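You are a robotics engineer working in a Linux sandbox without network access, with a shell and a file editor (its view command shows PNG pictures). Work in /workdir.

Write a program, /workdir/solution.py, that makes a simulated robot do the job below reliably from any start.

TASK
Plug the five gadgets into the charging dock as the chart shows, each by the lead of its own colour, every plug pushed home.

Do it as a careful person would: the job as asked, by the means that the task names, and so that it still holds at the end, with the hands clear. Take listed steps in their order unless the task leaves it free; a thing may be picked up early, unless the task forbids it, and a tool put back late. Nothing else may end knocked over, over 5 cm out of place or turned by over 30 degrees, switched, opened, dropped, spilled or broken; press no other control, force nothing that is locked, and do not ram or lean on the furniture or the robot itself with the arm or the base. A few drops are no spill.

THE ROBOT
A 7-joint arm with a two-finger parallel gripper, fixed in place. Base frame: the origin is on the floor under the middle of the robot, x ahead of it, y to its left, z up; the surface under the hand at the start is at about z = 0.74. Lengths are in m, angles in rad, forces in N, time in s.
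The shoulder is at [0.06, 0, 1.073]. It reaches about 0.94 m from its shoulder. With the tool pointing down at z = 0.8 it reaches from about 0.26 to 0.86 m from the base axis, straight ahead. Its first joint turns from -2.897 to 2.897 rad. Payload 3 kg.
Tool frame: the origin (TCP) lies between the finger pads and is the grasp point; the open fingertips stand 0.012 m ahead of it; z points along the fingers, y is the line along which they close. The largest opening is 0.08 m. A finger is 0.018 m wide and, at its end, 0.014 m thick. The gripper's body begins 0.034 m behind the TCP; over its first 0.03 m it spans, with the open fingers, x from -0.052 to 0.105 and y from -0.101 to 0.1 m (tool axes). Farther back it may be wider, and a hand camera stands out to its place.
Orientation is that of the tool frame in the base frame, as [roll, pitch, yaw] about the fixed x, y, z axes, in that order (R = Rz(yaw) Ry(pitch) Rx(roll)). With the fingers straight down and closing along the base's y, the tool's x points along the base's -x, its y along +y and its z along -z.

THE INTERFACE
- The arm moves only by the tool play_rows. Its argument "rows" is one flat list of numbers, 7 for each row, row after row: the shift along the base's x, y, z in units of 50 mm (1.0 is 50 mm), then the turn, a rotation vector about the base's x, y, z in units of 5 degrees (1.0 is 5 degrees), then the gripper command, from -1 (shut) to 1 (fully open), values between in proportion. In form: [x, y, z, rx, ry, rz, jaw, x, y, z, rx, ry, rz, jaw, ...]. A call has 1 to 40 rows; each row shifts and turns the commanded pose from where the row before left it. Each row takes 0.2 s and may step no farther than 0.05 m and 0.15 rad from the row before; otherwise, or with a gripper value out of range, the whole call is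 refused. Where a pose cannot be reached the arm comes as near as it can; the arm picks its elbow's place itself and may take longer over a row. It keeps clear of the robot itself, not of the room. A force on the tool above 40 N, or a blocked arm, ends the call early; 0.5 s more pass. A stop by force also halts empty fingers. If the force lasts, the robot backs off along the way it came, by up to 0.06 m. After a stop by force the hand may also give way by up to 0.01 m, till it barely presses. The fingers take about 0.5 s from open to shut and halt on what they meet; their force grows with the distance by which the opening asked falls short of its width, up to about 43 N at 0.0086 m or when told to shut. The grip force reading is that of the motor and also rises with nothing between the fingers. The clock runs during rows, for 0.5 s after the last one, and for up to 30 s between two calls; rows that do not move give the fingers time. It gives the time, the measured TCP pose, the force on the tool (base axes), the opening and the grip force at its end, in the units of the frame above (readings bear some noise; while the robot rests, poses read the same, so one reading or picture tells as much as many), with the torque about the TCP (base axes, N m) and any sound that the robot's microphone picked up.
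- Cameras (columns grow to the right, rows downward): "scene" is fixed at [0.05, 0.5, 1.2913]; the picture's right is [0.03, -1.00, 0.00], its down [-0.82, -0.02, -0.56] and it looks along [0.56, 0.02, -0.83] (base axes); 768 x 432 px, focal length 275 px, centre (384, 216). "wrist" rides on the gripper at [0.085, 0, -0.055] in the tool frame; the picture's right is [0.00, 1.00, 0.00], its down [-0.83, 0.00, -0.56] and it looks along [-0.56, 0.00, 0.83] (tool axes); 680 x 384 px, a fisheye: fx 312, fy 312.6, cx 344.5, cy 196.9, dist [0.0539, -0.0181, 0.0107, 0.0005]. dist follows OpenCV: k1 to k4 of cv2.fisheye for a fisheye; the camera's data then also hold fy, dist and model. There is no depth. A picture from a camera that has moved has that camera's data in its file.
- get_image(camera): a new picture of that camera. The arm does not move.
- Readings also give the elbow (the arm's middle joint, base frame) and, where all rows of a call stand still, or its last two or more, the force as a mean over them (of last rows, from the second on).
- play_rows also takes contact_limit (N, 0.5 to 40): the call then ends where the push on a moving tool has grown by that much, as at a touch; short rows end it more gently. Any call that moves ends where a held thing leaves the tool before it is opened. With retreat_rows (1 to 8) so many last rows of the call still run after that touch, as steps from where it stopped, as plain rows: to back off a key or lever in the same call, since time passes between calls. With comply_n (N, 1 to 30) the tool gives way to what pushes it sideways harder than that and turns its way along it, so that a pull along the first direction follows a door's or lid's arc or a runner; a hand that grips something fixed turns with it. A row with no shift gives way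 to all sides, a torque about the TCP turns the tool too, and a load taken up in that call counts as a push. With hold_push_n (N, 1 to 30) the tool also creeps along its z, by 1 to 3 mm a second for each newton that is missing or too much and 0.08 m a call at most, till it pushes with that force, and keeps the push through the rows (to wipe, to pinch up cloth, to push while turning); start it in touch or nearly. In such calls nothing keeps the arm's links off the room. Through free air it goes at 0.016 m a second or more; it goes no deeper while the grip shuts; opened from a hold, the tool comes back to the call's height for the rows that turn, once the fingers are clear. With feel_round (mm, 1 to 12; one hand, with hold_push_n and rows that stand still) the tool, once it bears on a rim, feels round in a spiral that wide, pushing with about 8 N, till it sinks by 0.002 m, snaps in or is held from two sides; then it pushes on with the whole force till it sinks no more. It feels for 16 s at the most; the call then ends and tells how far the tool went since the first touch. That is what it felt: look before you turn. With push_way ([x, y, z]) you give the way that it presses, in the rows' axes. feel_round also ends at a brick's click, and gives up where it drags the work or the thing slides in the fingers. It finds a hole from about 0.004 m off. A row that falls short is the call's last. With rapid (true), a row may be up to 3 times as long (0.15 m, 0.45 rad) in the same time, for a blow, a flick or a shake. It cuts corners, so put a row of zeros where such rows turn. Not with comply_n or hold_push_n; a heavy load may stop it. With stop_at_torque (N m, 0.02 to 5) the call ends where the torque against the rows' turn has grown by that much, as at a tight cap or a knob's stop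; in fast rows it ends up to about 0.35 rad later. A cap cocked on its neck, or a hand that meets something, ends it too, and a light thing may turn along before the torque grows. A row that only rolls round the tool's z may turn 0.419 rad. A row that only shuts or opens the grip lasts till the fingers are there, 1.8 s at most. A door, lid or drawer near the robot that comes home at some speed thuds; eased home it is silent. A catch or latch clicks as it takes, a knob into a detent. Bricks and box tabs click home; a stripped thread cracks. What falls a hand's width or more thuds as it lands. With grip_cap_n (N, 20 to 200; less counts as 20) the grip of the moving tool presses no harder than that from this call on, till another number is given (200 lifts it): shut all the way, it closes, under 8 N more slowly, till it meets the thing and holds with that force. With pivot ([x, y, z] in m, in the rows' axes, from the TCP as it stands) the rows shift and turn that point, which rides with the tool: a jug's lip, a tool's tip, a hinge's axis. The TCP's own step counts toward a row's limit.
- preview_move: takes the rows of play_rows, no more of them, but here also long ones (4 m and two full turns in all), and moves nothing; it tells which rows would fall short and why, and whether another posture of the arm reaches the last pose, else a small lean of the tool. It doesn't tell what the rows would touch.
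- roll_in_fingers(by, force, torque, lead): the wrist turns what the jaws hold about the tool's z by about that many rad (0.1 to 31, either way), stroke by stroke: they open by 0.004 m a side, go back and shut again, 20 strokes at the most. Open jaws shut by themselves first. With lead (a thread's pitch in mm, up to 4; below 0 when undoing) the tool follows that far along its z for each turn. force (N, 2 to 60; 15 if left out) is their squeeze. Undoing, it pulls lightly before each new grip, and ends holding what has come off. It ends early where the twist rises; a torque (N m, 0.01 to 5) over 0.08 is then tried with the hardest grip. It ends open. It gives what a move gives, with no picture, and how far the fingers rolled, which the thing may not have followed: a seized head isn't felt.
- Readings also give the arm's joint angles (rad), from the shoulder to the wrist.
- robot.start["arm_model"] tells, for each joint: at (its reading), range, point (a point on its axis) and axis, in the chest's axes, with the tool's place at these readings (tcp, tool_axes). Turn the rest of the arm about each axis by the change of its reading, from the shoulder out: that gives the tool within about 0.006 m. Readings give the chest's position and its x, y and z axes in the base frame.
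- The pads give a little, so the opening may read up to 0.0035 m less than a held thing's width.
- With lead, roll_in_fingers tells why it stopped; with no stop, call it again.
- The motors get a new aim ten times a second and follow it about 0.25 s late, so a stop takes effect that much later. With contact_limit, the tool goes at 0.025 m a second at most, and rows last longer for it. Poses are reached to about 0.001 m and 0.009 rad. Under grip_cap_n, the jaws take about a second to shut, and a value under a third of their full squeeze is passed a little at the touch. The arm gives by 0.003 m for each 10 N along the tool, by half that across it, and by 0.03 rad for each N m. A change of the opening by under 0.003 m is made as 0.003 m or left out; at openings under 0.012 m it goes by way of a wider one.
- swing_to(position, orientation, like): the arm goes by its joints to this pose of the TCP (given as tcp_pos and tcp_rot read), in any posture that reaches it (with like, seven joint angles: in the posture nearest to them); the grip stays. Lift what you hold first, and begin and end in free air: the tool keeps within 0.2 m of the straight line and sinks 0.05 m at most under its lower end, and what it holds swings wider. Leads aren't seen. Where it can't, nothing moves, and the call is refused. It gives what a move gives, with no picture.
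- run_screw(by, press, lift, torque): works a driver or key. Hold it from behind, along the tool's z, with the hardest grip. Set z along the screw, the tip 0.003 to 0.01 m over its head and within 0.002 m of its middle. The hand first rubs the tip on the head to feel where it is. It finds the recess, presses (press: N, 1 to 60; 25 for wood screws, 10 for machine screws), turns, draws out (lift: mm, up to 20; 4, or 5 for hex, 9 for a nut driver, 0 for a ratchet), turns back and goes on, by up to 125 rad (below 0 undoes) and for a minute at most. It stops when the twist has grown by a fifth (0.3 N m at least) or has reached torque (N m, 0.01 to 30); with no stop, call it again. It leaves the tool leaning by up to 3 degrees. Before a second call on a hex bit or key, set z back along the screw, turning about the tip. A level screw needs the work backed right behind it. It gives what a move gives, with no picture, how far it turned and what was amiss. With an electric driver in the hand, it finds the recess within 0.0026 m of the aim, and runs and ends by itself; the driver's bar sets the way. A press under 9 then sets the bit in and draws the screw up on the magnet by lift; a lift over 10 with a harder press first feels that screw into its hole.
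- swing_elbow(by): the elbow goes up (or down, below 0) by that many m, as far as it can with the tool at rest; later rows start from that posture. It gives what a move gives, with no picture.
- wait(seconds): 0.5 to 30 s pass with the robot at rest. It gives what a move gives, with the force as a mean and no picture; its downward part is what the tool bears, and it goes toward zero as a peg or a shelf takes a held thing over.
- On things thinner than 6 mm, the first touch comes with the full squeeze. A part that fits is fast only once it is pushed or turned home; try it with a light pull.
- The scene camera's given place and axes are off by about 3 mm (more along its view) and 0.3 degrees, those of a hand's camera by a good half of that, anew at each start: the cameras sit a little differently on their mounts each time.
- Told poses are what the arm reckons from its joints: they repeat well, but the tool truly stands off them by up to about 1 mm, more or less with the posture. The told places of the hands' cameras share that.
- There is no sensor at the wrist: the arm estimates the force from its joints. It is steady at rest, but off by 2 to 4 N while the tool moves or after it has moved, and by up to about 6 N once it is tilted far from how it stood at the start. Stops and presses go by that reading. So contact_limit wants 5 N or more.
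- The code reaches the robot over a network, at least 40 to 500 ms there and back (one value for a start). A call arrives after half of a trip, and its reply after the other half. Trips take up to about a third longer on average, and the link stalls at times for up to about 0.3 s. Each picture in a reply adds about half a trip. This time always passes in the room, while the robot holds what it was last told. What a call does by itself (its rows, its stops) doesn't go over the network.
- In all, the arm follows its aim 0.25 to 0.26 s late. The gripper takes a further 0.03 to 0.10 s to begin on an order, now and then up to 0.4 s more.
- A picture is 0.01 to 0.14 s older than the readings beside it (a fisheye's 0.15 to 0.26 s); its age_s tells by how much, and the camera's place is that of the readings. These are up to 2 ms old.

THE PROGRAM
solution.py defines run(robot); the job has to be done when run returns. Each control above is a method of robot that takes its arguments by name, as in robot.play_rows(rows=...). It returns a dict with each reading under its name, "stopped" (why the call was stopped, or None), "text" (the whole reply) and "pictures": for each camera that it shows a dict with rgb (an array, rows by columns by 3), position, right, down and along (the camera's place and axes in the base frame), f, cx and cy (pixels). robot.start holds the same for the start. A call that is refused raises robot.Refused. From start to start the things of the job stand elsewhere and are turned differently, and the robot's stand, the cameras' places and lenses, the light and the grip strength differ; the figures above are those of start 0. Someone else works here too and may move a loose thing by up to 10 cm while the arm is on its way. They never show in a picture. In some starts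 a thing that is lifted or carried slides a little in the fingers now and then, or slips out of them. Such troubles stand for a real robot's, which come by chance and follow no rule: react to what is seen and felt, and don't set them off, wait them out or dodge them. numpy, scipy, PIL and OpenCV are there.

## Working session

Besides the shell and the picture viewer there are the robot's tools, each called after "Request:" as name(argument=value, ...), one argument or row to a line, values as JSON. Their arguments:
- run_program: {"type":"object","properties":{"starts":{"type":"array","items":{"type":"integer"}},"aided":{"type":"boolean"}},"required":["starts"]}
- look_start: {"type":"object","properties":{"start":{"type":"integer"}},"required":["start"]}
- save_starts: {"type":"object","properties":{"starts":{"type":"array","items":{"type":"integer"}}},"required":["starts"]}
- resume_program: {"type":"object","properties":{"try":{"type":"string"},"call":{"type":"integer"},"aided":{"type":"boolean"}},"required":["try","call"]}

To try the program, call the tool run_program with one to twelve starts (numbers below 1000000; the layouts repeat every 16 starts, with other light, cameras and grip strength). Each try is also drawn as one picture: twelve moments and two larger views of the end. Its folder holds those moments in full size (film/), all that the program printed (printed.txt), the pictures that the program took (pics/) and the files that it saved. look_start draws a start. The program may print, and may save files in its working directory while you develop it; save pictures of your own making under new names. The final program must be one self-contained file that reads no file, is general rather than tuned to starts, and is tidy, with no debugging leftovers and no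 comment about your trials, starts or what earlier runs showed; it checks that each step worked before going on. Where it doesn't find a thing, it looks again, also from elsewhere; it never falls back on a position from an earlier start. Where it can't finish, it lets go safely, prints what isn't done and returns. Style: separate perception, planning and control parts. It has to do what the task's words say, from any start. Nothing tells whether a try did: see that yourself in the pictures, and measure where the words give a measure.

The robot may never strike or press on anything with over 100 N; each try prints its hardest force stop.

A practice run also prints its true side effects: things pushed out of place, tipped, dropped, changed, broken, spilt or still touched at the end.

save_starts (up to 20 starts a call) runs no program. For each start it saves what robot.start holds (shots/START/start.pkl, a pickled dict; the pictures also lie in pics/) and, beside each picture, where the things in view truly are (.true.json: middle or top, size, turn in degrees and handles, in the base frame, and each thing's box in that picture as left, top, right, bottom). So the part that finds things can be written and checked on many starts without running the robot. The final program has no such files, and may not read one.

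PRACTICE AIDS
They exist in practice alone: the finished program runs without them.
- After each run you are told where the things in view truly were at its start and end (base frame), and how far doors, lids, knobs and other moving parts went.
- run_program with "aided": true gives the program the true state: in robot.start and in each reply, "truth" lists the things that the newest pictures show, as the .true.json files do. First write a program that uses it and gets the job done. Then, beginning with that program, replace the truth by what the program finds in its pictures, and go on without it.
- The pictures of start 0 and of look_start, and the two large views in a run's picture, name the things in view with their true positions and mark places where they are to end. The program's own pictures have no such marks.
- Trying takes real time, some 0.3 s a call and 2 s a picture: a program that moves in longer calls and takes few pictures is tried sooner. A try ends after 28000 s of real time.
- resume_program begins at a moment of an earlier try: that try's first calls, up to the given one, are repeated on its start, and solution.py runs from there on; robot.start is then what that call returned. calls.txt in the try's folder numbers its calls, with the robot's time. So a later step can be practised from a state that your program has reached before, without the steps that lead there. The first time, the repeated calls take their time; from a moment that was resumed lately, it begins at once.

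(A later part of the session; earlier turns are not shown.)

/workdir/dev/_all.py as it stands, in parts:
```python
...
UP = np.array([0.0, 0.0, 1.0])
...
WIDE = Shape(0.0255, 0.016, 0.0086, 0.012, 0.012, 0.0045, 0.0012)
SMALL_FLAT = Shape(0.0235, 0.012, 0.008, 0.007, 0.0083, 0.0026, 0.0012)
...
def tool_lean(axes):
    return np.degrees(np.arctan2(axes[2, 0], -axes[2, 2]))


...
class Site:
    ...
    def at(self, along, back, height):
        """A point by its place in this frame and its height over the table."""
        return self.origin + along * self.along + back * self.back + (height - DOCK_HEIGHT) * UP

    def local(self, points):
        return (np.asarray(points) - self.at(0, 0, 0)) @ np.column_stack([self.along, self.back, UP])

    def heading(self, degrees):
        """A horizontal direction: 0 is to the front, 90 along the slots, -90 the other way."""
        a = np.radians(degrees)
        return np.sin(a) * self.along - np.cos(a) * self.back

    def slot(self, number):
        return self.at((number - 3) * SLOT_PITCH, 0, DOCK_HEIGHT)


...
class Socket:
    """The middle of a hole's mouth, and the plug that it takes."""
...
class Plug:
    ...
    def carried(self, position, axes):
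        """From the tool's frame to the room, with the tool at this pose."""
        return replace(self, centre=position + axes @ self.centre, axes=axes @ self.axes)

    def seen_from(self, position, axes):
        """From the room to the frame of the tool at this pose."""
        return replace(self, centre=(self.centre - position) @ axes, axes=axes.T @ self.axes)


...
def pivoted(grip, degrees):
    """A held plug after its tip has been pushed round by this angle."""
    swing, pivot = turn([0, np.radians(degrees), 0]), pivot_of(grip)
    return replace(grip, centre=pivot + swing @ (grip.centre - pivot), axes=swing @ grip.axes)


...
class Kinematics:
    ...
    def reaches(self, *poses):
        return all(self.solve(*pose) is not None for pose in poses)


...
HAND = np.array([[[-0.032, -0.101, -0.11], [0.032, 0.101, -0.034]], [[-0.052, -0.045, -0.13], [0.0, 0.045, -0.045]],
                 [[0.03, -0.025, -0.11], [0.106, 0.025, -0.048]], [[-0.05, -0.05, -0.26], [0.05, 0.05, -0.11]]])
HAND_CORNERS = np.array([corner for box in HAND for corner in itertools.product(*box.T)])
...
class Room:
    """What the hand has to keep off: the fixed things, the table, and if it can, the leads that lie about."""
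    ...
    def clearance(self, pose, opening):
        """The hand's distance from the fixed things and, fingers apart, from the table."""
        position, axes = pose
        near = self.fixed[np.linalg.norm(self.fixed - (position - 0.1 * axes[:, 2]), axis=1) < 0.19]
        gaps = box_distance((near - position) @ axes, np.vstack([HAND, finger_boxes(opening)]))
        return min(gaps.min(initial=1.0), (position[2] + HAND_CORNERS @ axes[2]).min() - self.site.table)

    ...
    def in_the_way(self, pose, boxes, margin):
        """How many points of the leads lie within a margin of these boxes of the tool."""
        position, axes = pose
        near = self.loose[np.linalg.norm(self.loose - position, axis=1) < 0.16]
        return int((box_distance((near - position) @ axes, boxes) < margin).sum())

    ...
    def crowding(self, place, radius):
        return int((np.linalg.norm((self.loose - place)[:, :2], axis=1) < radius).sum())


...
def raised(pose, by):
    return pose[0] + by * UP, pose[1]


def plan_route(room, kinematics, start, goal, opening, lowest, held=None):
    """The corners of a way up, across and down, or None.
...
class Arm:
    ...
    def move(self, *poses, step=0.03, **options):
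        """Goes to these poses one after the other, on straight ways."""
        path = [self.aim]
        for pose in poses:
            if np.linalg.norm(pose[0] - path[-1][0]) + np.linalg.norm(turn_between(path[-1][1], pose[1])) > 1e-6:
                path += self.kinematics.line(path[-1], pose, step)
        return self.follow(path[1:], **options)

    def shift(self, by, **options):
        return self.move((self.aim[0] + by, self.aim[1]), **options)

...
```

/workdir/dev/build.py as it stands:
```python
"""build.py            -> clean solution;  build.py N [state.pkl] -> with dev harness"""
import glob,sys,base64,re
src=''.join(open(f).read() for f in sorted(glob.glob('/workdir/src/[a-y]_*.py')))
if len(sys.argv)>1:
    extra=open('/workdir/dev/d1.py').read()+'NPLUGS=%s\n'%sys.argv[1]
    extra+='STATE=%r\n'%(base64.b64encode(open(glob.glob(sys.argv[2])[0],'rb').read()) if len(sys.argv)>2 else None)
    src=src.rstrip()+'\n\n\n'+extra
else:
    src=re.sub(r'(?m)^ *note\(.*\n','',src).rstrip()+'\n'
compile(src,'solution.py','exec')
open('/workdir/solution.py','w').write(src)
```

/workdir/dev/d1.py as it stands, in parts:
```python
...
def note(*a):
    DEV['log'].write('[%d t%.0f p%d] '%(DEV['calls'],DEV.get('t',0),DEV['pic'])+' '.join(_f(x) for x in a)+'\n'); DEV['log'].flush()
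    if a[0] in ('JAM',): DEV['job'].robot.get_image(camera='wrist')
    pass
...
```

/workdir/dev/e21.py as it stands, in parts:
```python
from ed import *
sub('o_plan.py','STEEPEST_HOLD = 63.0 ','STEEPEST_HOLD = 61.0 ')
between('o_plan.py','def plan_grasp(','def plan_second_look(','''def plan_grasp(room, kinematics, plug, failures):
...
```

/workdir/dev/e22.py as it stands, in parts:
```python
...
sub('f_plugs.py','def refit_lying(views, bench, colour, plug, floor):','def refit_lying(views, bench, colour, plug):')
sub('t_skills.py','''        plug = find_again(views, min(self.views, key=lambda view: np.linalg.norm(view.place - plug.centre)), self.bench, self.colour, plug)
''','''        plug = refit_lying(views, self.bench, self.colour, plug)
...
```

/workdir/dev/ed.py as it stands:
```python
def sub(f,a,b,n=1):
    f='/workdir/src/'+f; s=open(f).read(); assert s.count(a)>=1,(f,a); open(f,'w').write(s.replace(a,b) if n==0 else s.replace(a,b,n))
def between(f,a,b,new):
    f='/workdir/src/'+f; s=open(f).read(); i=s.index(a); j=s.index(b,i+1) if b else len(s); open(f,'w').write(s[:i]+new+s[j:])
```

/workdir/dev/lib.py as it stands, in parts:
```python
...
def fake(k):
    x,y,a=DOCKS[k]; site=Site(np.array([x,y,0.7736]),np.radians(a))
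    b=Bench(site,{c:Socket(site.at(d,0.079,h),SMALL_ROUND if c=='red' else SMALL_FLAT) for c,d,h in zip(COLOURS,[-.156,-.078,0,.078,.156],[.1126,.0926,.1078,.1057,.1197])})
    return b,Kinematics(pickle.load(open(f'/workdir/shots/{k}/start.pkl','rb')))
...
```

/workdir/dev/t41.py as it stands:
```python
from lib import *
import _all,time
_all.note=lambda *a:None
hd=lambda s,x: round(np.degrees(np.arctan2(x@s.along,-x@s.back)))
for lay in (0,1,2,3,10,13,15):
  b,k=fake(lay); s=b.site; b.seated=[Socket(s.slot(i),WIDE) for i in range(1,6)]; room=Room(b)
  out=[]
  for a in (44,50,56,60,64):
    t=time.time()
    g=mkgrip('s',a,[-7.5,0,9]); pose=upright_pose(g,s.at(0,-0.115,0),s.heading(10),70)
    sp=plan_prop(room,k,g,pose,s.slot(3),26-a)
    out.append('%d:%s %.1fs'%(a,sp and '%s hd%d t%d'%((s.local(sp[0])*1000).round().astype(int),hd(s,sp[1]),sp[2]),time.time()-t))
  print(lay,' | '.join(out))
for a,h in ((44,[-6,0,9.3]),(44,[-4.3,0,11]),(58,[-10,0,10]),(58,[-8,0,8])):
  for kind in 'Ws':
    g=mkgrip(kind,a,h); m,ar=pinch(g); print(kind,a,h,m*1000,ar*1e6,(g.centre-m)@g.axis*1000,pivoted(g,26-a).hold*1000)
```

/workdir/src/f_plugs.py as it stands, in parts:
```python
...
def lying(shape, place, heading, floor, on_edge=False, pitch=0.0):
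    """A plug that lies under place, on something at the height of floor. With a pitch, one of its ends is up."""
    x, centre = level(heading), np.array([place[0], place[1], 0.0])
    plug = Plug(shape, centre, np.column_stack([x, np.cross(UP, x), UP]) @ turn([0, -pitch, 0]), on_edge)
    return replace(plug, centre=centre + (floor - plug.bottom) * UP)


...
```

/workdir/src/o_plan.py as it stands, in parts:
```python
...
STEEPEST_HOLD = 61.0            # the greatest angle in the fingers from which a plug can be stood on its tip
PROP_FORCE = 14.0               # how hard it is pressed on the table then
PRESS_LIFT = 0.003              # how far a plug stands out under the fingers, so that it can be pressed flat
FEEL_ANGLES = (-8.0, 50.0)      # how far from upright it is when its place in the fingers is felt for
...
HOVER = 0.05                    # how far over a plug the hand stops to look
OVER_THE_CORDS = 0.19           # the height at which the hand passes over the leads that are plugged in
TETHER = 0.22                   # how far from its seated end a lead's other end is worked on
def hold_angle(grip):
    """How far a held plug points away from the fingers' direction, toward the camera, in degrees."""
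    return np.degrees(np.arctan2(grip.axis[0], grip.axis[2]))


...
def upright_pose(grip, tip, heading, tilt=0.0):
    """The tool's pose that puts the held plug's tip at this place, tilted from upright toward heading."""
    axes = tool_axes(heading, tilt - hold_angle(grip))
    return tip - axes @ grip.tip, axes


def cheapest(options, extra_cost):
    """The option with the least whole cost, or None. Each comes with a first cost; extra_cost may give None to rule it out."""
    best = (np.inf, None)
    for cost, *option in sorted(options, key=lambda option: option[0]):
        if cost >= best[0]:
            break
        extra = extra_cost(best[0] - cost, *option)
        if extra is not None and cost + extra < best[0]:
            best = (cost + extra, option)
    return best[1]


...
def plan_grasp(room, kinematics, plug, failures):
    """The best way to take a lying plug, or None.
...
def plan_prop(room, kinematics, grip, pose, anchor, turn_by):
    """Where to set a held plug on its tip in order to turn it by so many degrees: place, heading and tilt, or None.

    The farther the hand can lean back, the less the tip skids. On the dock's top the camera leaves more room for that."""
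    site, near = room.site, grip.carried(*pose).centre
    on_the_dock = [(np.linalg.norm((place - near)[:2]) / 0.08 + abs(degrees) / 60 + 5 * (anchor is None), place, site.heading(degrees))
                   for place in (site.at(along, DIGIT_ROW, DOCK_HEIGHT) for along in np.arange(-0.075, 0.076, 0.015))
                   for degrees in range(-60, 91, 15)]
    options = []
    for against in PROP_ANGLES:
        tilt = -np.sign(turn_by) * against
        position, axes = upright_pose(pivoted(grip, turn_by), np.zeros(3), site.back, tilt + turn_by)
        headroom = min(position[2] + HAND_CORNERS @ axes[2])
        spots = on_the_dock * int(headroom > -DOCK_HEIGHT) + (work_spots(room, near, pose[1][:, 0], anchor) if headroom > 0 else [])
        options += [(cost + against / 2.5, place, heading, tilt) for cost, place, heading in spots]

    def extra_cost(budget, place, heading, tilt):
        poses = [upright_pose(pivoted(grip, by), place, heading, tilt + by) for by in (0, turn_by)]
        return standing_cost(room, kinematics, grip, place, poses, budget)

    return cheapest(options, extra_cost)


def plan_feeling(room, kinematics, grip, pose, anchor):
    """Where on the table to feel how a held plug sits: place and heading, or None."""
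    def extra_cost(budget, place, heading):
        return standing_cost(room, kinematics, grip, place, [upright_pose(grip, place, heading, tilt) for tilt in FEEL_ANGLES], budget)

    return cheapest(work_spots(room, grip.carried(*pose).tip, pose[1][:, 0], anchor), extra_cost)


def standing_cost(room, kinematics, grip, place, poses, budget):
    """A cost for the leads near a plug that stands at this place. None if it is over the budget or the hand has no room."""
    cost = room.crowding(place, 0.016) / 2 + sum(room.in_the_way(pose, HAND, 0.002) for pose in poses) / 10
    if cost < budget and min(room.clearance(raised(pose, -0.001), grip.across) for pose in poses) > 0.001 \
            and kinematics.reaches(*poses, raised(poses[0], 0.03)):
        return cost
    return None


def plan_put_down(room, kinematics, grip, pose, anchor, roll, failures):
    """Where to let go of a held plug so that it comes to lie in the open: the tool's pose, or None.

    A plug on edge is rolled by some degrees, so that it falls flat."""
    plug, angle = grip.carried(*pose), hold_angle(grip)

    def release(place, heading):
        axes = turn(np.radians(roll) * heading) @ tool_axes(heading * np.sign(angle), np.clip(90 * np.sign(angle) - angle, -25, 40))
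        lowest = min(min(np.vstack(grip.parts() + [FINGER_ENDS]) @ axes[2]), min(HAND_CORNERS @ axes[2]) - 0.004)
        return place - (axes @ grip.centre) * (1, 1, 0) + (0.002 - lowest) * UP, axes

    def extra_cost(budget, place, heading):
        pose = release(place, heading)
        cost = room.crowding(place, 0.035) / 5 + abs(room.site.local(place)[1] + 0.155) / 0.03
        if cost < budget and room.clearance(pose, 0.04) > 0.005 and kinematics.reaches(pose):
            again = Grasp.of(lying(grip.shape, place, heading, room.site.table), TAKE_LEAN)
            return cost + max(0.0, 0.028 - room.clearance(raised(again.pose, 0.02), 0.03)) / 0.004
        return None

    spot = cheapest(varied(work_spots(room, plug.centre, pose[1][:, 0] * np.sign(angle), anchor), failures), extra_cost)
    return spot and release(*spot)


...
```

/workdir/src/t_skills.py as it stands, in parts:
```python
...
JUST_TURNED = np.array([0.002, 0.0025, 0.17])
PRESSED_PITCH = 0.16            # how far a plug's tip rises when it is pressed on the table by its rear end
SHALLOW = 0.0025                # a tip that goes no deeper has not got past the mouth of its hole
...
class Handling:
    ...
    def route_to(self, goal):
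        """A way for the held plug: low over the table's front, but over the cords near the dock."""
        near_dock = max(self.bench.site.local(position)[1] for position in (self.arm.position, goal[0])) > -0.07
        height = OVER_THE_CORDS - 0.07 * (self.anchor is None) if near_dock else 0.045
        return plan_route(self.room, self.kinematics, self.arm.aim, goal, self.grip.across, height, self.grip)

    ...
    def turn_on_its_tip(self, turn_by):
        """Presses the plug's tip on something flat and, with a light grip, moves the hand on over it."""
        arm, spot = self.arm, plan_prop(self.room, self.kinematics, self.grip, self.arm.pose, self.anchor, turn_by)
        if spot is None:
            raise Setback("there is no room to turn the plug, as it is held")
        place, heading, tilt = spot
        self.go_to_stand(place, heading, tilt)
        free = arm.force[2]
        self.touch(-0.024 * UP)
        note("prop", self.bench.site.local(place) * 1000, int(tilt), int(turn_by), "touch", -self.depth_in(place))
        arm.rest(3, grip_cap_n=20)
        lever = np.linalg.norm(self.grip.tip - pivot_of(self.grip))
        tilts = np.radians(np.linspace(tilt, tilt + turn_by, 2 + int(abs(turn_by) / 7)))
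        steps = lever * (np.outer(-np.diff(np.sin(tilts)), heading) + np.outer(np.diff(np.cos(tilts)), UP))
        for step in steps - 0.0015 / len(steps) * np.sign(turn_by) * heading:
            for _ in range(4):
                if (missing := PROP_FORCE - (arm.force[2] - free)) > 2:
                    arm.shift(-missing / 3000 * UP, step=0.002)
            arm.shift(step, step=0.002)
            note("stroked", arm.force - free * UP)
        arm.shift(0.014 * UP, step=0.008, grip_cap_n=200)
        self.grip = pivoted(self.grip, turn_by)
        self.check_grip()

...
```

```bash
cd /workdir/dev; python3 ov.py 047; ./sl 047 80 400 170 | grep -v -E "push|tap"
```

```text
== 047_start19
89p3 green s [-17 -119] hd7 >s p-15 |55 11.5(5.4) D4 ~13 H.. HOME
150p10 blue W [-92 -177] hd94 >W p0 |44 15.0(8.5) T4 ~27 laid H. HOME
209p17 blue s [-2 -129] hd3 >s p0 |59 13.2(6.8) P |53 12.7(7.5) P |53 11.2(8.8) !236 there is no free way for plug
[89 p3] next green s [-17.1 -119.3 4. ] hd7 p-0 m0.07
[96 p5] over s [-17.3 -119.6 7. ] hd14 p-15 m0.02 24.12 21.5mm
[99 p5] down -0.4mm 24.12 21.5mm
[100 p5] shut s a=55.9 yaw=0.2 hold[-6.3 -0. 7. ] tip[16.7 0.1 22.6] 24.12 11.5mm 39.20
[102 p6] truth hold~ [-0.3 -1.5 10.3] site [-16.5 -117.2 7.1] tilt 74 yaw 59.00 lean 24.12
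[102 p6] along 5.4mm 87 s a=55.9 yaw=0.2 hold[-6.2 -0.3 7.1] tip[16.8 -0.2 22.6]
[104 p6] prop [75. -21. 33.6] 4 -29 touch -0.1mm
[108 p6] stroked [-1.1 3.4 12.1]
[109 p6] stroked [-0.1 2.1 10.5]
[111 p6] stroked [-0.1 1.9 9.2]
[113 p6] stroked [-0.8 0.2 9.7]
[116 p6] stroked [-3.2 -1.5 9.5]
[125 p7] truth hold~ [-7.3 -1.3 10.4] site [91.7 -72.6 26.1] tilt 32 yaw 75.00 lean 24.12
[125 p7] expected s a=26.0 yaw=0.2 hold[-6.7 -0.3 6.8] tip[5.5 -0.2 31.8]
[125 p7] pivoted s a=13.1 yaw=0.2 hold[-9.5 -0.3 2.7] tip[-3.2 -0.2 29.8] 11.5mm [0. -0. -0.2 -0.4]
[128 p8] truth hold~ [-7.9 -0.5 10.2] site [-76.8 78.6 153.1] tilt 5 yaw 45.00 lean -13.01
[128 p8] hover -0.0mm 0.83 [1.1 0.8 -0.1 1.3 -0. 0.8 0.3]
[130 p8] touch -0.7mm 0.20
[130 p8] grip s a=13.4 yaw=0.2 hold[-9.4 -0.3 2.5] tip[-2.9 -0.2 29.5] hole [0.1 0.5 -0.5]
[140 p8] home 6.9mm 16.30 True
[143 p8] after
[150 p10] next blue W [-92.7 -177.1 4.3] hd94 p0 m0.06
[157 p12] over W [-91.4 -176.7 4.3] hd94 p0 m0.05 45.92 25.3mm
[160 p12] down 0.1mm 45.89 25.3mm
[161 p12] shut W a=44.1 yaw=-0.1 hold[-6.1 0. 9.5] tip[17.4 -0.1 33.7] 45.89 15.0mm 39.00
[163 p13] truth hold~ [2.3 -1.7 17. ] site [-89.2 -176. 5.1] tilt 90 yaw 51.00 lean 45.89
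[163 p13] along 8.5mm 51 W a=44.1 yaw=-0.1 hold[-5.8 -0.3 9.8] tip[17.7 -0.4 34.1]
[165 p13] prop [-60. -150. 0.] 4 -18 touch -1.0mm
[169 p13] stroked [-1.4 2.3 12.2]
[170 p13] stroked [-1.5 1.2 10.4]
[172 p13] stroked [-0.1 -0.4 12. ]
[181 p14] truth hold~ [-2.7 -1.2 17.5] site [-78.7 -144.2 27.1] tilt 49 yaw 120.00 lean 23.72
[181 p14] expected W a=26.0 yaw=-0.1 hold[-7. -0.3 10. ] tip[7.8 -0.4 40.4]
[181 p14] pivoted W a=27.2 yaw=-0.1 hold[-9.2 -0. 9.4] tip[6.2 -0.1 39.5] 15.1mm [-0.3 -1.1 -0.8 -1. ]
[184 p14] hanging [-0.1 -240.3 419.7]
[185 p14] laid
[188 p15] truth hold~ [-4.4 -0.2 18.4] site [1.1 -0.5 98.1] tilt 2 yaw 45.00 lean -27.22
[188 p15] hover -0.2mm 0.95 [1.1 0.6 -0.2 2. -0.1 0.1 0.3]
[190 p15] touch -0.7mm -0.30
[190 p15] grip W a=27.8 yaw=-0.1 hold[-8.8 -0. 9.2] tip[7. -0.1 39. ] hole [0.5 0.8 -0.4]
[199 p15] home 11.7mm 17.70 True
[202 p15] after
[209 p17] next blue s [-2.4 -129.5 4. ] hd3 p-0 m0.08
[216 p19] over s [-3.2 -130.2 6.4] hd5 p0 m0.06 30.73 21.5mm
[219 p19] down 1.2mm 30.83 21.5mm
[220 p19] shut s a=59.2 yaw=0.0 hold[-7.1 -0. 9.8] tip[16.7 0. 24. ] 30.83 13.2mm 39.10
[222 p20] truth hold~ [-1.1 -1.3 12.6] site [-3. -127.8 7.1] tilt 86 yaw -46.00 lean 30.83
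[222 p20] along 6.8mm 49 s a=59.2 yaw=0.0 hold[-7.1 -0.4 9.8] tip[16.7 -0.4 24.1]
[225 p20] pressed 1.4mm [-3.9 1.2 14.6] 13.2mm
[226 p20] shut s a=53.3 yaw=-0.1 hold[-5.9 0. 10.9] tip[16.3 -0. 27.5] 45.84 12.7mm 38.60
[228 p21] truth hold~ [1.3 -1.1 11.9] site [-40.5 -146.9 9.1] tilt 108 yaw -5.00 lean 45.84
[228 p21] along 7.5mm 42 s a=53.3 yaw=-0.1 hold[-7.2 0.4 9.9] tip[15. 0.3 26.5]
[233 p21] pressed -0.6mm [-4.4 0.6 11.6] 11.5mm
[234 p21] shut s a=53.4 yaw=0.1 hold[-5.7 -0. 9.2] tip[16.6 0. 25.7] 45.72 11.2mm 38.70
[236 p22] truth hold~ [1.2 -0.8 16.9] site [-41.9 -149.8 4.1] tilt 92 yaw 52.00 lean 45.72
[236 p22] along 8.8mm 36 s a=53.4 yaw=0.1 hold[-3. -0.2 11.2] tip[19.3 -0.2 27.7]
[236 p22] SETBACK there is no free way for the plug
[237 p23] truth hold~ [1. -0.5 16.7] site [-41.9 -149.8 4.1] tilt 92 yaw 52.00 lean 45.71
[238 p24] truth hold~ [1. -0.5 16.7] site [-41.9 -149.8 4.1] tilt 92 yaw 52.00 lean 45.71
```

```bash
cd /workdir/dev; cat > e23.py <<'E'
from ed import *
between('t_skills.py','''        lever = np.linalg.norm(self.grip.tip - pivot_of''','''        arm.shift(0.014 * UP, step=0.008, grip_cap_n=200)''','''        tip = self.grip.carried(*arm.aim).tip
        for turned in np.linspace(0, turn_by, 2 + int(abs(turn_by) / 7))[1:]:
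            force = PROP_FORCE - 0.35 * np.sign(turn_by) * (tool_lean(arm.axes) + hold_angle(self.grip) + turned)
            for _ in range(4):
                if (missing := force - (arm.force[2] - free)) > 2:
                    arm.shift(-missing / 3000 * UP, step=0.002)
                    tip = tip - missing / 3000 * UP
            arm.move(prop_pose(self.grip, tip, heading, tilt, turned), step=0.002)
            note("stroked", force, arm.force - free * UP)
''')
sub('t_skills.py','''            force = PROP_FORCE - 0.35 * np.sign(turn_by) * (tool_lean(arm.axes) + hold_angle(self.grip) + turned)
''','''            force = PROP_FORCE - 0.4 * np.sign(turn_by) * np.clip(tilt + turned, -PROP_TILT, PROP_TILT)
''')
sub('t_skills.py','PRESSED_PITCH = 0.16 ','PRESSED_PITCH = 0.12 ')
sub('t_skills.py','> -0.07\n','> -0.025\n')
sub('o_plan.py','PROP_FORCE = 14.0               # how hard it is pressed on the table then','PROP_TILT = 10.0                # how far it is let to tilt that way; from there on, the hand turns\nPROP_FORCE = 13.0               # how hard it is pressed down meanwhile')
sub('o_plan.py','''        position, axes = upright_pose(pivoted(grip, turn_by), np.zeros(3), site.back, tilt + turn_by)
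        headroom = min(position[2] + HAND_CORNERS @ axes[2])
''','''        position, axes = upright_pose(grip, np.zeros(3), site.back, tilt)
        headroom = min(position[2] + HAND_CORNERS @ axes[2]) - 0.004
''')
sub('o_plan.py','''        poses = [upright_pose(pivoted(grip, by), place, heading, tilt + by) for by in (0, turn_by)]
''','''        poses = [prop_pose(grip, place, heading, tilt, turn_by * share) for share in (0, 0.5, 1)]
''')
sub('o_plan.py','''def cheapest(''','''def prop_pose(grip, tip, heading, tilt, turned):
    """The tool's pose once a plug that was set on its tip with this tilt has been turned by so many degrees."""
    return upright_pose(pivoted(grip, turned), tip, heading, np.clip(tilt + turned, -PROP_TILT, PROP_TILT))


def cheapest(''')
E
python3 e23.py; sed -i 's/(44,50,56,60,64)/(44,50,56,59,61,63)/' t41.py; cat >> t41.py <<'E'
for lay in (0,1,2,3,7,9,10,13,15):
  b,k=fake(lay); s=b.site; b.seated=[Socket(s.slot(i),WIDE) for i in range(1,6)]; room=Room(b); out=[]
  for d,n,h,p in ((-0.016,-0.119,7,-16),(-0.055,-0.111,-42,-19),(0.04,-0.115,19,-11),(0,-0.165,0,-17),(0,-0.12,0,0),(0.13,-0.13,10,-10)):
    pl=lying(SMALL_FLAT,s.at(d,n,0),s.heading(h),s.table,False,np.radians(p)); gr=plan_grasp(room,k,pl,0); g=gr.plug.seen_from(*gr.pose)
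    tb=26-hold_angle(g); sp=plan_prop(room,k,g,gr.pose,s.slot(3),tb)
    if not sp: out.append('a%d none'%hold_angle(g)); continue
    goal=raised(upright_pose(g,*sp),0.012); r=plan_route(room,k,gr.pose,goal,g.across,0.045,g)
    end=raised(prop_pose(g,*sp,tb),0.014); g2=pivoted(g,tb); f=plan_feeling(room,k,g2,end,s.slot(3))
    r2=f and plan_route(room,k,end,raised(upright_pose(g2,*f,-8),0.012),g.across,0.045,g2)
    out.append('a%d n%d %s %s'%(hold_angle(g),s.local(goal[0])[1]*1000,r and int(s.local(r[0][0])[2]*1000),r2 and int(s.local(r2[0][0])[2]*1000)))
  print(lay,' | '.join(out))
E
python3 t41.py
```

```text
0 44:[-30 -21  34] hd-15 t-5 0.5s | 50:[-30 -21  34] hd-15 t0 0.4s | 56:[-45 -21  34] hd-15 t4 0.5s | 59:[-45 -21  34] hd-15 t9 0.5s | 61:[-45 -21  34] hd-15 t9 0.5s | 63:None 0.0s
1 44:[  0 -21  34] hd45 t-5 1.1s | 50:[  0 -21  34] hd45 t0 1.0s | 56:[  0 -21  34] hd45 t4 1.0s | 59:[ 45 -21  34] hd45 t9 1.0s | 61:[ 45 -21  34] hd45 t9 1.1s | 63:None 0.0s
2 44:[-60 -21  34] hd0 t-5 0.3s | 50:[ 60 -21  34] hd-15 t0 0.6s | 56:[  0 -21  34] hd45 t4 1.0s | 59:[ 45 -21  34] hd-15 t9 0.4s | 61:[ 45 -21  34] hd45 t9 1.0s | 63:None 0.0s
3 44:[-60 -21  34] hd0 t-5 0.3s | 50:[  0 -21  34] hd-15 t0 0.2s | 56:[  0 -21  34] hd-15 t4 0.2s | 59:[  0 -21  34] hd-15 t9 0.2s | 61:[  0 -21  34] hd-15 t9 0.2s | 63:None 0.0s
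10 44:[  0 -21  34] hd45 t-5 1.3s | 50:[  0 -21  34] hd45 t0 0.9s | 56:[  0 -21  34] hd45 t4 1.1s | 59:[ 45 -21  34] hd45 t9 1.3s | 61:[ 45 -21  34] hd45 t9 1.1s | 63:None 0.0s
13 44:[  0 -21  34] hd30 t-5 0.9s | 50:[  0 -21  34] hd30 t0 0.6s | 56:[  0 -21  34] hd30 t4 0.6s | 59:[  0 -21  34] hd30 t9 0.6s | 61:[  0 -21  34] hd30 t9 0.6s | 63:None 0.0s
15 44:[  0 -21  34] hd30 t-5 0.7s | 50:[  0 -21  34] hd30 t0 0.5s | 56:[  0 -21  34] hd30 t4 0.5s | 59:[  0 -21  34] hd30 t9 0.6s | 61:[  0 -21  34] hd30 t9 0.5s | 63:None 0.0s
W 44 [-6, 0, 9.3] [-4.2956  0.      8.8487] 56.706261607862885 8.140662507510749 [-7.0812  0.      9.469 ]
s 44 [-6, 0, 9.3] [-4.4912  0.      9.1227] 48.930373697077826 8.079416949235023 [-7.0061  0.      9.5429]
W 44 [-4.3, 0, 11] [-3.4669  0.      9.6271] 43.169044595777514 9.408832176017883 [-5.7086  0.     11.3932]
s 44 [-4.3, 0, 11] [-3.5725  0.      9.8966] 35.44791695881421 9.288337581419706 [-5.6305  0.     11.439 ]
W 58 [-10, 0, 10] [-5.2833  0.      9.683 ] 35.280508415911726 5.168002678379504 [-11.09     0.       8.9279]
s 58 [-10, 0, 10] [-5.6002  0.      9.8788] 29.495726341807195 5.333013739049439 [-11.0344   0.       9.1255]
W 58 [-8, 0, 8] [-3.5396  0.      8.6058] 75.6439510219248 4.896326934463921 [-8.6399  0.      7.2039]
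s 58 [-8, 0, 8] [-3.8437  0.      8.8148] 66.84153197500027 5.0435282390475855 [-8.5754  0.      7.3968]
0 a55 n-28 84 76 | a56 n-28 84 75 | a58 n-29 45 75 | a47 n-31 84 77 | a59 n-27 45 77 | a49 n-30 45 77
1 a55 n-26 104 76 | a56 n-26 64 75 | a58 n-30 45 75 | a47 n-29 45 77 | a59 n-25 45 77 | a49 n-28 45 77
2 a55 n-28 45 76 | a56 n-26 64 75 | a58 n-24 84 75 | a47 n-29 45 77 | a59 n-27 45 77 | a49 n-31 45 77
3 a55 n-28 45 76 | a56 n-28 45 75 | a58 n-24 45 75 | a47 n-32 45 77 | a59 n-27 45 77 | a49 n-31 45 77
7 a55 n-27 84 76 | a56 n-28 45 75 | a58 n-29 45 75 | a47 n-31 45 77 | a59 n-27 45 77 | a49 n-30 45 77
9 a55 n-28 45 76 | a56 n-28 45 75 | a58 n-24 45 75 | a47 n-32 45 77 | a59 n-27 45 77 | a49 n-30 45 77
10 a55 n-26 45 76 | a56 n-26 104 75 | a58 n-30 45 75 | a47 n-29 45 77 | a59 n-25 104 77 | a49 n-28 45 77
13 a55 n-27 45 76 | a56 n-28 None 75 | a58 n-29 45 75 | a47 n-31 45 77 | a59 n-27 84 77 | a49 n-30 64 77
15 a55 n-27 45 76 | a56 n-28 None 75 | a58 n-28 45 75 | a48 n-32 45 77 | a59 n-27 45 77 | a49 n-31 45 77
```

```bash
cd /workdir/dev; cat > e24.py <<'E'
from ed import *
between('t_skills.py','''        near_dock = max(''','''        return plan_route(self.room, self.kinematics, self.arm.aim, goal, self.grip.across''','''        near_dock = max(self.bench.site.local(self.grip.carried(*pose).tip)[1] for pose in (self.arm.pose, goal)) > -0.01
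        height = OVER_THE_CORDS - 0.07 * (self.anchor is None) if near_dock else LOW
''')
sub('o_plan.py','''OVER_THE_CORDS = 0.19 ''','''LOW = 0.045                     # the least height at which a plug is carried
OVER_THE_CORDS = 0.19 ''')
sub('o_plan.py','''        return standing_cost(room, kinematics, grip, place, poses, budget)

    return cheapest(options''','''        return standing_cost(room, kinematics, grip, pose, place, poses, budget)

    return cheapest(options''')
sub('o_plan.py','''        return standing_cost(room, kinematics, grip, place, [upright_pose(grip, place, heading, tilt) for tilt in FEEL_ANGLES], budget)
''','''        poses = [upright_pose(grip, place, heading, tilt) for tilt in FEEL_ANGLES]
        return standing_cost(room, kinematics, grip, pose, place, poses, budget)
''')
between('o_plan.py','def standing_cost(','def plan_put_down(','''def standing_cost(room, kinematics, grip, start, place, poses, budget):
    """A cost for the leads near a plug that stands at this place. None if it is over the budget or the hand cannot get there."""
    cost = room.crowding(place, 0.016) / 2 + sum(room.in_the_way(pose, HAND, 0.002) for pose in poses) / 12
    if cost < budget and min(room.clearance(raised(pose, -0.001), grip.across) for pose in poses) > 0.001 \\
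            and kinematics.reaches(*poses, raised(poses[0], 0.03)) \\
            and plan_route(room, kinematics, start, raised(poses[0], 0.012), grip.across, LOW, grip):
        return cost
    return None


''')
E
python3 e24.py; python3 t41.py | tail -9; python3 build.py 16
```

```text
0 a55 n-28 84 76 | a56 n-28 84 75 | a58 n-29 45 75 | a47 n-31 84 77 | a59 n-27 45 77 | a49 n-30 45 77
1 a55 n-26 104 76 | a56 n-26 64 75 | a58 n-30 45 75 | a47 n-29 45 77 | a59 n-25 45 77 | a49 n-28 45 77
2 a55 n-28 45 76 | a56 n-26 64 75 | a58 n-24 84 75 | a47 n-29 45 77 | a59 n-27 45 77 | a49 n-31 45 77
3 a55 n-28 45 76 | a56 n-28 45 75 | a58 n-24 45 75 | a47 n-32 45 77 | a59 n-27 45 77 | a49 n-31 45 77
7 a55 n-27 84 76 | a56 n-28 45 75 | a58 n-29 45 75 | a47 n-31 45 77 | a59 n-27 45 77 | a49 n-30 45 77
9 a55 n-28 45 76 | a56 n-28 45 75 | a58 n-24 45 75 | a47 n-32 45 77 | a59 n-27 45 77 | a49 n-30 45 77
10 a55 n-26 45 76 | a56 n-26 104 75 | a58 n-30 45 75 | a47 n-29 45 77 | a59 n-25 104 77 | a49 n-28 45 77
13 a55 n-27 45 76 | a56 n-28 84 75 | a58 n-29 45 75 | a47 n-31 45 77 | a59 n-27 84 77 | a49 n-30 64 77
15 a55 n-27 45 76 | a56 n-28 45 75 | a58 n-28 45 75 | a48 n-32 45 77 | a59 n-27 45 77 | a49 n-31 45 77
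```

Request:
run_program(
  starts=[42,47,45],
  aided=true,
)

```text
start 42: the program ran to its end; ended at 1818 s after 1041 calls; force stops 0; side effects: none; picture: runs/048_start42/film.png
truly, at the start (base frame, m): red lead middle [0.222, 0.541, 0.744]; wide red plug middle [0.223, 0.428, 0.744], turned -73.0 degrees; small red plug middle [0.25, 0.46, 0.745], turned 0.0 degrees; green lead middle [0.352, 0.223, 0.742]; wide green plug middle [0.276, 0.311, 0.744], turned -114.0 degrees; small green plug middle [0.312, 0.331, 0.744], turned 119.0 degrees; blue lead middle [0.073, 0.571, 0.742]; wide blue plug middle [0.114, 0.463, 0.744], turned 0.0 degrees; small blue plug middle [0.149, 0.486, 0.744], turned -58.0 degrees; pink lead middle [0.114, 0.632, 0.742]; wide pink plug middle [0.173, 0.532, 0.744], turned 10.0 degrees; small pink plug middle [0.204, 0.561, 0.744], turned -166.0 degrees; yellow lead middle [0.484, 0.257, 0.742]; wide yellow plug middle [0.371, 0.281, 0.744], turned 68.0 degrees; small yellow plug middle [0.388, 0.32, 0.744], turned 150.0 degrees; pocket radio middle [0.313, 0.632, 0.8], turned -45.0 degrees
truly, at the end (base frame, m): red lead middle [0.381, 0.575, 0.876]; small red plug middle [0.313, 0.632, 0.865], turned 45.0 degrees; green lead middle [0.369, 0.588, 0.837]; wide green plug middle [0.319, 0.514, 0.785], turned 44.0 degrees; small green plug middle [0.368, 0.576, 0.846], turned 46.0 degrees; blue lead middle [0.416, 0.514, 0.839]; small blue plug middle [0.423, 0.522, 0.861], turned -135.0 degrees; pink lead middle [0.452, 0.445, 0.824]; small pink plug middle [0.478, 0.467, 0.859], turned 46.0 degrees; yellow lead middle [0.337, 0.389, 0.766]; wide yellow plug middle [0.283, 0.313,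 0.754], turned 74.0 degrees; small yellow plug middle [0.3, 0.302, 0.744], turned -8.0 degrees; pocket radio middle [0.313, 0.632, 0.8], turned -45.0 degrees; pocket speaker middle [0.368, 0.576, 0.79], turned -45.0 degrees; music player middle [0.423, 0.522, 0.798], turned -45.0 degrees; hand warmer middle [0.478, 0.467, 0.797], turned -45.0 degrees
truly, parts that move: red gift box inner wall turns from 90 (shut) to 0 (open) degrees: 0 at the start, 0 to 0 on the way, 0 at the end; red gift box wall top turns from 90 (shut) to 0 (open) degrees: -0 at the start, -0 to -0 on the way, -0 at the end; red gift box right front ear turns from 90 (shut) to 0 (open) degrees: 0 at the start, 0 to 0 on the way, 0 at the end; red gift box front wall turns from 90 (shut) to 0 (open) degrees: -0 at the start, -0 to -0 on the way, -0 at the end; red gift box left front ear turns from 90 (shut) to 0 (open) degrees: 0 at the start, 0 to 0 on the way, 0 at the end
Stopped: dev limit
Not done: the wide yellow plug is not in its socket.
Not done: the small yellow plug is not in its socket.
seated 8 attempts 17

start 47: the program ran to its end; ended at 1393 s after 856 calls; force stops 0; side effects: none; picture: runs/048_start47/film.png
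truly, at the start (base frame, m): red lead middle [0.57, 0.089, 0.743]; wide red plug middle [0.519, -0.006, 0.744], turned -108.0 degrees; small red plug middle [0.555, 0.016, 0.745], turned -2.0 degrees; green lead middle [0.507, -0.275, 0.742]; wide green plug middle [0.469, -0.166, 0.744], turned -93.0 degrees; small green plug middle [0.511, -0.16, 0.744], turned 101.0 degrees; blue lead middle [0.474, 0.212, 0.742]; wide blue plug middle [0.447, 0.099, 0.744], turned -10.0 degrees; small blue plug middle [0.489, 0.098, 0.744], turned -94.0 degrees; pink lead middle [0.557, 0.229, 0.742]; wide pink plug middle [0.527, 0.117, 0.744], turned -42.0 degrees; small pink plug middle [0.569, 0.115, 0.744], turned -76.0 degrees; yellow lead middle [0.569, -0.339, 0.742]; wide yellow plug middle [0.558, -0.224, 0.744], turned -43.0 degrees; small yellow plug middle [0.6, -0.228, 0.744], turned 77.0 degrees; pocket speaker middle [0.718, -0.002, 0.79], turned -90.0 degrees
truly, at the end (base frame, m): red lead middle [0.723, -0.012, 0.878]; wide red plug middle [0.639, -0.046, 0.785], turned 0.0 degrees; small red plug middle [0.719, 0.076, 0.865], turned 0.0 degrees; green lead middle [0.733, -0.011, 0.827]; wide green plug middle [0.639, -0.012, 0.785], turned -1.0 degrees; small green plug middle [0.718, -0.002, 0.846], turned 1.0 degrees; blue lead middle [0.693, -0.1, 0.835]; wide blue plug middle [0.639, -0.08, 0.785], turned 0.0 degrees; small blue plug middle [0.718, -0.08, 0.861], turned 0.0 degrees; pink lead middle [0.705, -0.122, 0.827]; wide pink plug middle [0.639, -0.148, 0.785], turned 1.0 degrees; small pink plug middle [0.718, -0.158, 0.859], turned 0.0 degrees; yellow lead middle [0.698, -0.19, 0.831]; wide yellow plug middle [0.639, -0.114, 0.785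], turned -1.0 degrees; small yellow plug middle [0.718, -0.236, 0.873], turned 0.0 degrees; pocket radio middle [0.718, 0.076, 0.8], turned -90.0 degrees
seated 10 attempts 12

start 45: the program ran to its end; ended at 1532 s after 824 calls; force stops 3, the hardest at 66 N; side effects: dock lead pink a on the floor; dock lead pink b on the floor; picture: runs/048_start45/film.png
truly, at the start (base frame, m): red lead middle [0.224, 0.364, 0.742]; wide red plug middle [0.329, 0.315, 0.744], turned 41.0 degrees; small red plug middle [0.339, 0.356, 0.745], turned -20.0 degrees; green lead middle [0.571, 0.177, 0.742]; wide green plug middle [0.455, 0.173, 0.744], turned 176.0 degrees; small green plug middle [0.463, 0.214, 0.744], turned 173.0 degrees; blue lead middle [0.153, 0.525, 0.742]; wide blue plug middle [0.225, 0.433, 0.744], turned 69.0 degrees; small blue plug middle [0.251, 0.466, 0.744], turned -34.0 degrees; pink lead middle [0.218, 0.489, 0.743]; wide pink plug middle [0.28, 0.389, 0.744], turned -84.0 degrees; small pink plug middle [0.306, 0.421, 0.744], turned -56.0 degrees; yellow lead middle [0.697, 0.168, 0.743]; wide yellow plug middle [0.591, 0.215, 0.745], turned -34.0 degrees; small yellow plug middle [0.615, 0.249, 0.744], turned 154.0 degrees
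truly, at the end (base frame, m): red lead middle [0.444, 0.464, 0.831]; wide red plug middle [0.449, 0.384, 0.786], turned 46.0 degrees; small red plug middle [0.419, 0.526, 0.865], turned 45.0 degrees; green lead middle [0.496, 0.428, 0.852]; wide green plug middle [0.425, 0.408, 0.786], turned 45.0 degrees; small green plug middle [0.474, 0.471, 0.846], turned -135.0 degrees; blue lead middle [0.481, 0.427, 0.835]; wide blue plug middle [0.473, 0.36, 0.785], turned 46.0 degrees; small blue plug middle [0.529, 0.416, 0.861], turned -133.0 degrees; yellow lead middle [0.594, 0.305, 0.831]; wide yellow plug middle [0.497, 0.336, 0.785], turned 45.0 degrees; small yellow plug middle [0.639, 0.305, 0.873], turned -134.0 degrees; pocket torch middle [0.639, 0.305, 0.804], turned -45.0 degrees; hand warmer middle [0.585, 0.36, 0.797], turned -45.0 degrees; music player middle [0.529, 0.416, 0.798], turned -45.0 degrees; pocket speaker middle [0.474, 0.471, 0.79], turned -45.0 degrees
Not done: the wide pink plug is not in its socket.
Not done: the small pink plug is not in its socket.
seated 8 attempts 15
```

```bash
cd /workdir/dev; python3 ov.py 048 | cut -c1-200
```

```text
== 048_start42
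32p8 green W [47 -175] hd-104 >W p0 |44 15.0(8.6) D-5 ~30 laid H. HOME
92p15 green sE [68 -168] hd13 >sE p-2 |44 7.0(7.0) D-5 ~36 D-5 ~34 D-5 ~32 D-5 !159 there is no free way for plug
175p25 green s [-42 -141] hd27 >s p0 |52 13.1(7.4) STOP P |50 7.0(7.0) D0 ~35 D-5 ~29 T-5 ~29 T-5 ~29 !256 plug would not turn in fingers
272p37 green s [11 -152] hd68 >sE p0 |59 13.4(5.8) P |50 7.0(6.1) D0 ~36 D-5 ~29 D-5 ~28 H. HOME
364p47 pink W [-185 -89] hd86 >W p0 |44 15.0(9.0) T4 ~29 laid H.. HOME
424p54 pink sE [102 -115] hd15 >sE p-17 |54 7.0(4.3) D4 ~37 D-5 ~36 D-5 ~32 H. JAM JAM HOME
519p65 blue W [-177 -180] hd76 >W p0 |44 15.0(8.1) T4 ~28 laid H laid HL.... HOME
597p73 blue sE [51 -120] hd21 >sE p-17 |55 7.0(4.9) D4 ~38 D-5 ~37 D-5 ~33 D-5 !667 there is no free way for plug
683p83 blue sE [20 -130] hd-38 >s p-21 |54 13.1(4.8) P |50 13.1(5.3) P |50 11.5(-4.4) !711 plug is not held squarely by its r
726p92 blue s [59 -135] hd-45 >s p0 |59 11.5(6.9) D9 ~35 H. HOME
782p99 red W [-78 -128] hd94 >W p0 |44 15.0(8.3) T4 ~32 laid H. HOME
839p106 red r [39 -121] hd23 >r p0 |66 8.6 P |51 8.6(6.0) D0 ~41 H. HOME
898p113 yellow W [134 -125] hd-64 >W p0 |44 15.0(8.1) T4 ~32 laid H laid H laid H laid !970 plug did not go into hole again
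== 048_start45
26p7 red W [-72 -134] hd121 >W p0 |44 15.1(9.2) T4 ~23 laid H.. HOME
86p14 red r [3 -124] hd33 >r p-14 |52 8.6(6.3) D0 ~37 H. HOME
142p21 pink W [-158 -116] hd95 >W p0 |51 15.1(7.9) D-5 ~26 laid H....... HL. HOME
227p29 pink s [84 -88] hd-0 >s p-16 |58 11.5(4.8) D9 STOP !249 plug was held up on its way STOP
263p35 pink s [38 -63] hd-67 p-1 !263 hand has no room round plug regrip pulled laid HL...... STOP JAM STOP STOP JAM !324 hand has no room at socket SHORT
340p44 blue W [-229 -123] hd92 >W p0 |43 15.1(8.2) T4 ~29 laid H. HOME
397p51 blue s [-22 -125] hd-6 >s p-10 |54 11.5(6.1) D4 ~32 H. HOME
452p58 yellow W [188 -19] hd-79 >W p0 dn2.3 dn1.7 |44 14.8(10.9) P |50 14.8(9.8) T9 ~27 !488 it is not clear how plug sits in f
502p66 yellow W [240 -150] hd-74 p-1 >W p-18 |50 15.1(7.0) D-5 ~28 laid H.. HOME
564p73 yellow s [0 -183] hd-30 >s p-1 THUD |76 11.2 P |50 11.5(7.1) D0 ~20 H....... HL. HOME
647p81 green W [121 -144] hd-53 >W p0 |43 14.8(10.5) P |50 14.8(9.9) |43 15.1(9.3) T4 ~33 laid H. HOME
715p90 green s [-31 -127] hd4 >s p-3 |57 11.5(5.6) D9 ~32 H.. HOME
== 048_start47
27p7 green W [88 -170] hd-80 >W p0 |44 15.3(7.8) T4 ~28 laid H. HOME
84p14 green s [15 -120] hd21 >s p-19 |53 11.7(6.2) D0 ~31 H.. HOME
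143p21 pink W [-197 -111] hd85 >W p0 |44 15.3(8.8) T4 ~34 laid H....... HL. HOME
230p29 pink sE [117 -108] hd13 >sE p-18 |54 7.2(4.3) D4 ~34 D-5 ~32 D-5 ~34 D-5 ~32 !309 plug would not turn in fingers
325p40 pink s [-19 -135] hd23 >s p-1 |58 11.7(6.3) D9 ~30 H. HOME
380p47 blue W [-180 -192] hd86 >W p0 |43 15.0(9.0) T4 ~30 laid H. HOME
440p54 blue sE [46 -111] hd21 >sE p-17 |55 7.2(4.6) D4 ~39 D-5 ~34 D-5 ~31 D-5 ~31 !519 plug would not turn in fingers
535p65 blue s [71 -161] hd68 >s p-23 |51 11.7(5.6) D0 ~26 H. HOME
590p72 red W [-75 -120] hd120 >W p0 |44 15.0(9.5) T4 ~33 laid H....... HL.. HOME
677p80 red r [42 -119] hd35 >r p0 |72 8.7 P |50 8.7(6.0) D0 ~36 H. HOME
736p87 yellow W [146 -82] hd-95 >W p0 |44 15.0(8.8) T4 ~27 laid H. HOME
794p94 yellow s [92 -117] hd8 >s p-16 |55 11.7(5.0) D4 ~20 H. HOME
```

```bash
cd /workdir/dev; ./sl 048_start47 230 310 150 | grep -v -E "push|tap"; ./sl 048_start47 143 230 150 | grep -v -E "push"
```

```text
[230 p29] next pink sE [117. -108.3 6.1] hd13 p0 m0.15
[237 p31] over sE [117.2 -108.8 9.8] hd12 p-18 m0.06 23.94 21.5mm
[240 p31] down -0.6mm 23.89 21.5mm
[241 p31] shut sE a=54.3 yaw=0.1 hold[-5.7 -0. 5. ] tip[16.8 0. 21.2] 23.89 7.2mm 31.20
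[243 p32] truth hold~ [0.3 -0.4 8.8] site [118.2 -106.7 9.1] tilt 76 yaw 103.00 lean 23.89
[243 p32] along 4.3mm 154 sE a=54.3 yaw=0.1 hold[-5.6 -0.1 5.1] tip[16.9 -0.1 21.3]
[245 p32] prop [30. -21. 33.6] 4 -28 touch -1.0mm
[248 p32] stroked 12.33 [3.5 -0.5 10.1]
[249 p32] stroked 10.07 [4.2 0.7 10.7]
[250 p32] stroked 9.00 [3.9 0.6 9.8]
[251 p32] stroked 9.00 [2.5 -0.1 6.7]
[253 p32] stroked 9.00 [1.5 0.7 7.4]
[262 p33] truth hold~ [-3.2 -0.8 7.9] site [-27.7 -74.3 23.1] tilt 60 yaw 120.00 lean 24.01
[262 p33] expected sE a=26.0 yaw=0.1 hold[-5.8 -0.1 4.4] tip[6.4 -0.1 29.3]
[262 p33] pivoted sE a=34.2 yaw=0.1 hold[-6.1 -0.2 1.6] tip[9.5 -0.2 24.6] 7.2mm [-0.1 -0.5 -0.3 -0.8]
[264 p33] prop [-30. -21. 33.6] -5 -8 touch -0.6mm
[268 p33] stroked 9.36 [3.5 -0.6 10.1]
[269 p33] stroked 9.00 [1.1 -2. 9.5]
[278 p34] truth hold~ [-3. -0.9 7.8] site [-26.7 -75.3 23.1] tilt 60 yaw 120.00 lean 24.12
[278 p34] expected sE a=26.0 yaw=0.1 hold[-6. -0.2 1.4] tip[6.1 -0.2 26.3]
[278 p34] pivoted sE a=32.9 yaw=0.1 hold[-6.2 -0.2 1.1] tip[8.8 -0.2 24.4] 7.2mm [-0.2 -0.4 -0.4 -0.7]
[280 p34] prop [-30. -21. 33.6] -5 -6 touch -0.5mm
[283 p34] stroked 9.00 [3.8 -0.6 5.8]
[292 p35] truth hold~ [-3.5 -1.5 8.2] site [-26.7 -75.3 22.1] tilt 60 yaw 120.00 lean 24.01
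[292 p35] expected sE a=26.0 yaw=0.1 hold[-6.1 -0.2 0.9] tip[6. -0.2 25.9]
[292 p35] pivoted sE a=34.1 yaw=0.1 hold[-6.4 -0.2 1.1] tip[9.2 -0.2 24. ] 7.2mm [-0.1 -0.8 -0.2 -0.3]
[294 p35] prop [-30. -21. 33.6] -5 -8 touch -0.4mm
[298 p35] stroked 9.38 [2.6 -0.7 6.8]
[300 p35] stroked 9.00 [2.4 -1.4 8.4]
[309 p36] truth hold~ [-3.6 0. 7.5] site [-27.7 -76.3 23.1] tilt 60 yaw 120.00 lean 23.61
[309 p36] expected sE a=26.0 yaw=0.1 hold[-6.2 -0.2 0.8] tip[5.9 -0.2 25.7]
[309 p36] pivoted sE a=32.2 yaw=0.1 hold[-6.4 -0.2 0.7] tip[8.4 -0.2 24.2] 7.2mm [-0.2 -0.4 -0.4 -0.7]
[309 p36] SETBACK the plug would not turn in the fingers
[310 p37] truth hold~ [-3.6 -0.3 7.3] site [-27.7 -76.3 23.1] tilt 60 yaw 120.00 lean 23.69
[143 p21] next pink W [-197.9 -111.6 4.3] hd85 p-0 m0.06
[150 p23] over W [-198.9 -110.4 4.3] hd85 p0 m0.05 46.05 25.3mm
[153 p23] down 0.2mm 46.01 25.3mm
[154 p23] shut W a=44.0 yaw=-0.1 hold[-5.9 0. 9.8] tip[17.5 -0. 34.1] 46.01 15.3mm 31.20
[156 p24] truth hold~ [2.2 -0.6 17.2] site [-196.8 -109.7 5.1] tilt 90 yaw -4.00 lean 46.01
[156 p24] along 8.8mm 48 W a=44.0 yaw=-0.1 hold[-5.5 -0.2 10.3] tip[18. -0.3 34.6]
[158 p24] prop [-240. -90. 0.] 4 -17 touch -1.4mm
[161 p24] stroked 12.20 [2.8 0.5 9.7]
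[162 p24] stroked 9.80 [2. 0.6 11.7]
[163 p24] stroked 9.00 [1. -0.1 10.1]
[172 p25] truth hold~ [-0.3 -0.3 16.9] site [-254.8 -80.5 24.1] tilt 63 yaw 60.00 lean 24.41
[172 p25] expected W a=26.0 yaw=-0.1 hold[-6.7 -0.2 10.6] tip[8.1 -0.3 40.9]
[172 p25] pivoted W a=34.1 yaw=-0.1 hold[-6.9 0.1 9.7] tip[12.1 0.1 37.6] 15.3mm [-0.4 -1.2 -1. -1.9]
[176 p25] hanging [128.1 -239.1 419.1]
[177 p25] laid
[180 p26] truth hold~ [-0.7 -1.8 16.3] site [69.5 -1.6 98.1] tilt 5 yaw 0.0mm lean -34.21
[180 p26] hover -0.0mm 0.95 [-0.4 0.5 0.3 2.1 1.9 -0. -2.1]
[182 p26] touch -1.2mm 0.80
[182 p26] grip W a=34.2 yaw=-0.1 hold[-6.6 0.1 9.3] tip[12.4 0.1 37.2] hole [-0.5 1.1 -0.8]
[186 p26] tap [-0. -0.] [-0.3 -0. ] 0.5mm 7.00
[188 p26] tap [0.2 0.4] [0.8 -0.1] 0.5mm 6.70
[191 p26] tap [-0. 0.8] [0.6 1.2] 0.6mm 11.40
[194 p26] tap [-0. -0.8] [-0.2 -0.6] 0.6mm 12.40
[196 p26] tap [-0.2 1. ] [-0.3 1.3] 0.6mm 7.90
[199 p26] tap [0.2 -1.2] [0. -1.2] 0.7mm 13.20
[202 p26] tap [0.2 0.4] [0.2 -0.2] 1.0mm 13.00
[206 p27] truth hold~ [0. -0.8 16.6] site [68.5 -1.6 97.1] tilt 8 yaw 0.0mm lean -34.21
[206 p27] hover 0.3mm 0.95 [-0.4 0.5 0.2 2.1 1.9 -0. -2.1]
[208 p27] touch -1.2mm 3.80
[210 p27] leaning 1.03 -4.4mm
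[210 p27] grip W a=40.3 yaw=-0.1 hold[-5.3 0.1 7.3] tip[16.5 0.1 33. ] hole [-0.6 1. -0.5]
[215 p27] tap [-0. -0.] [-0.2 0.4] 3.8mm 5.30
[219 p27] home 12.4mm 22.00 True
[222 p27] after
[230 p29] next pink sE [117. -108.3 6.1] hd13 p0 m0.15
```

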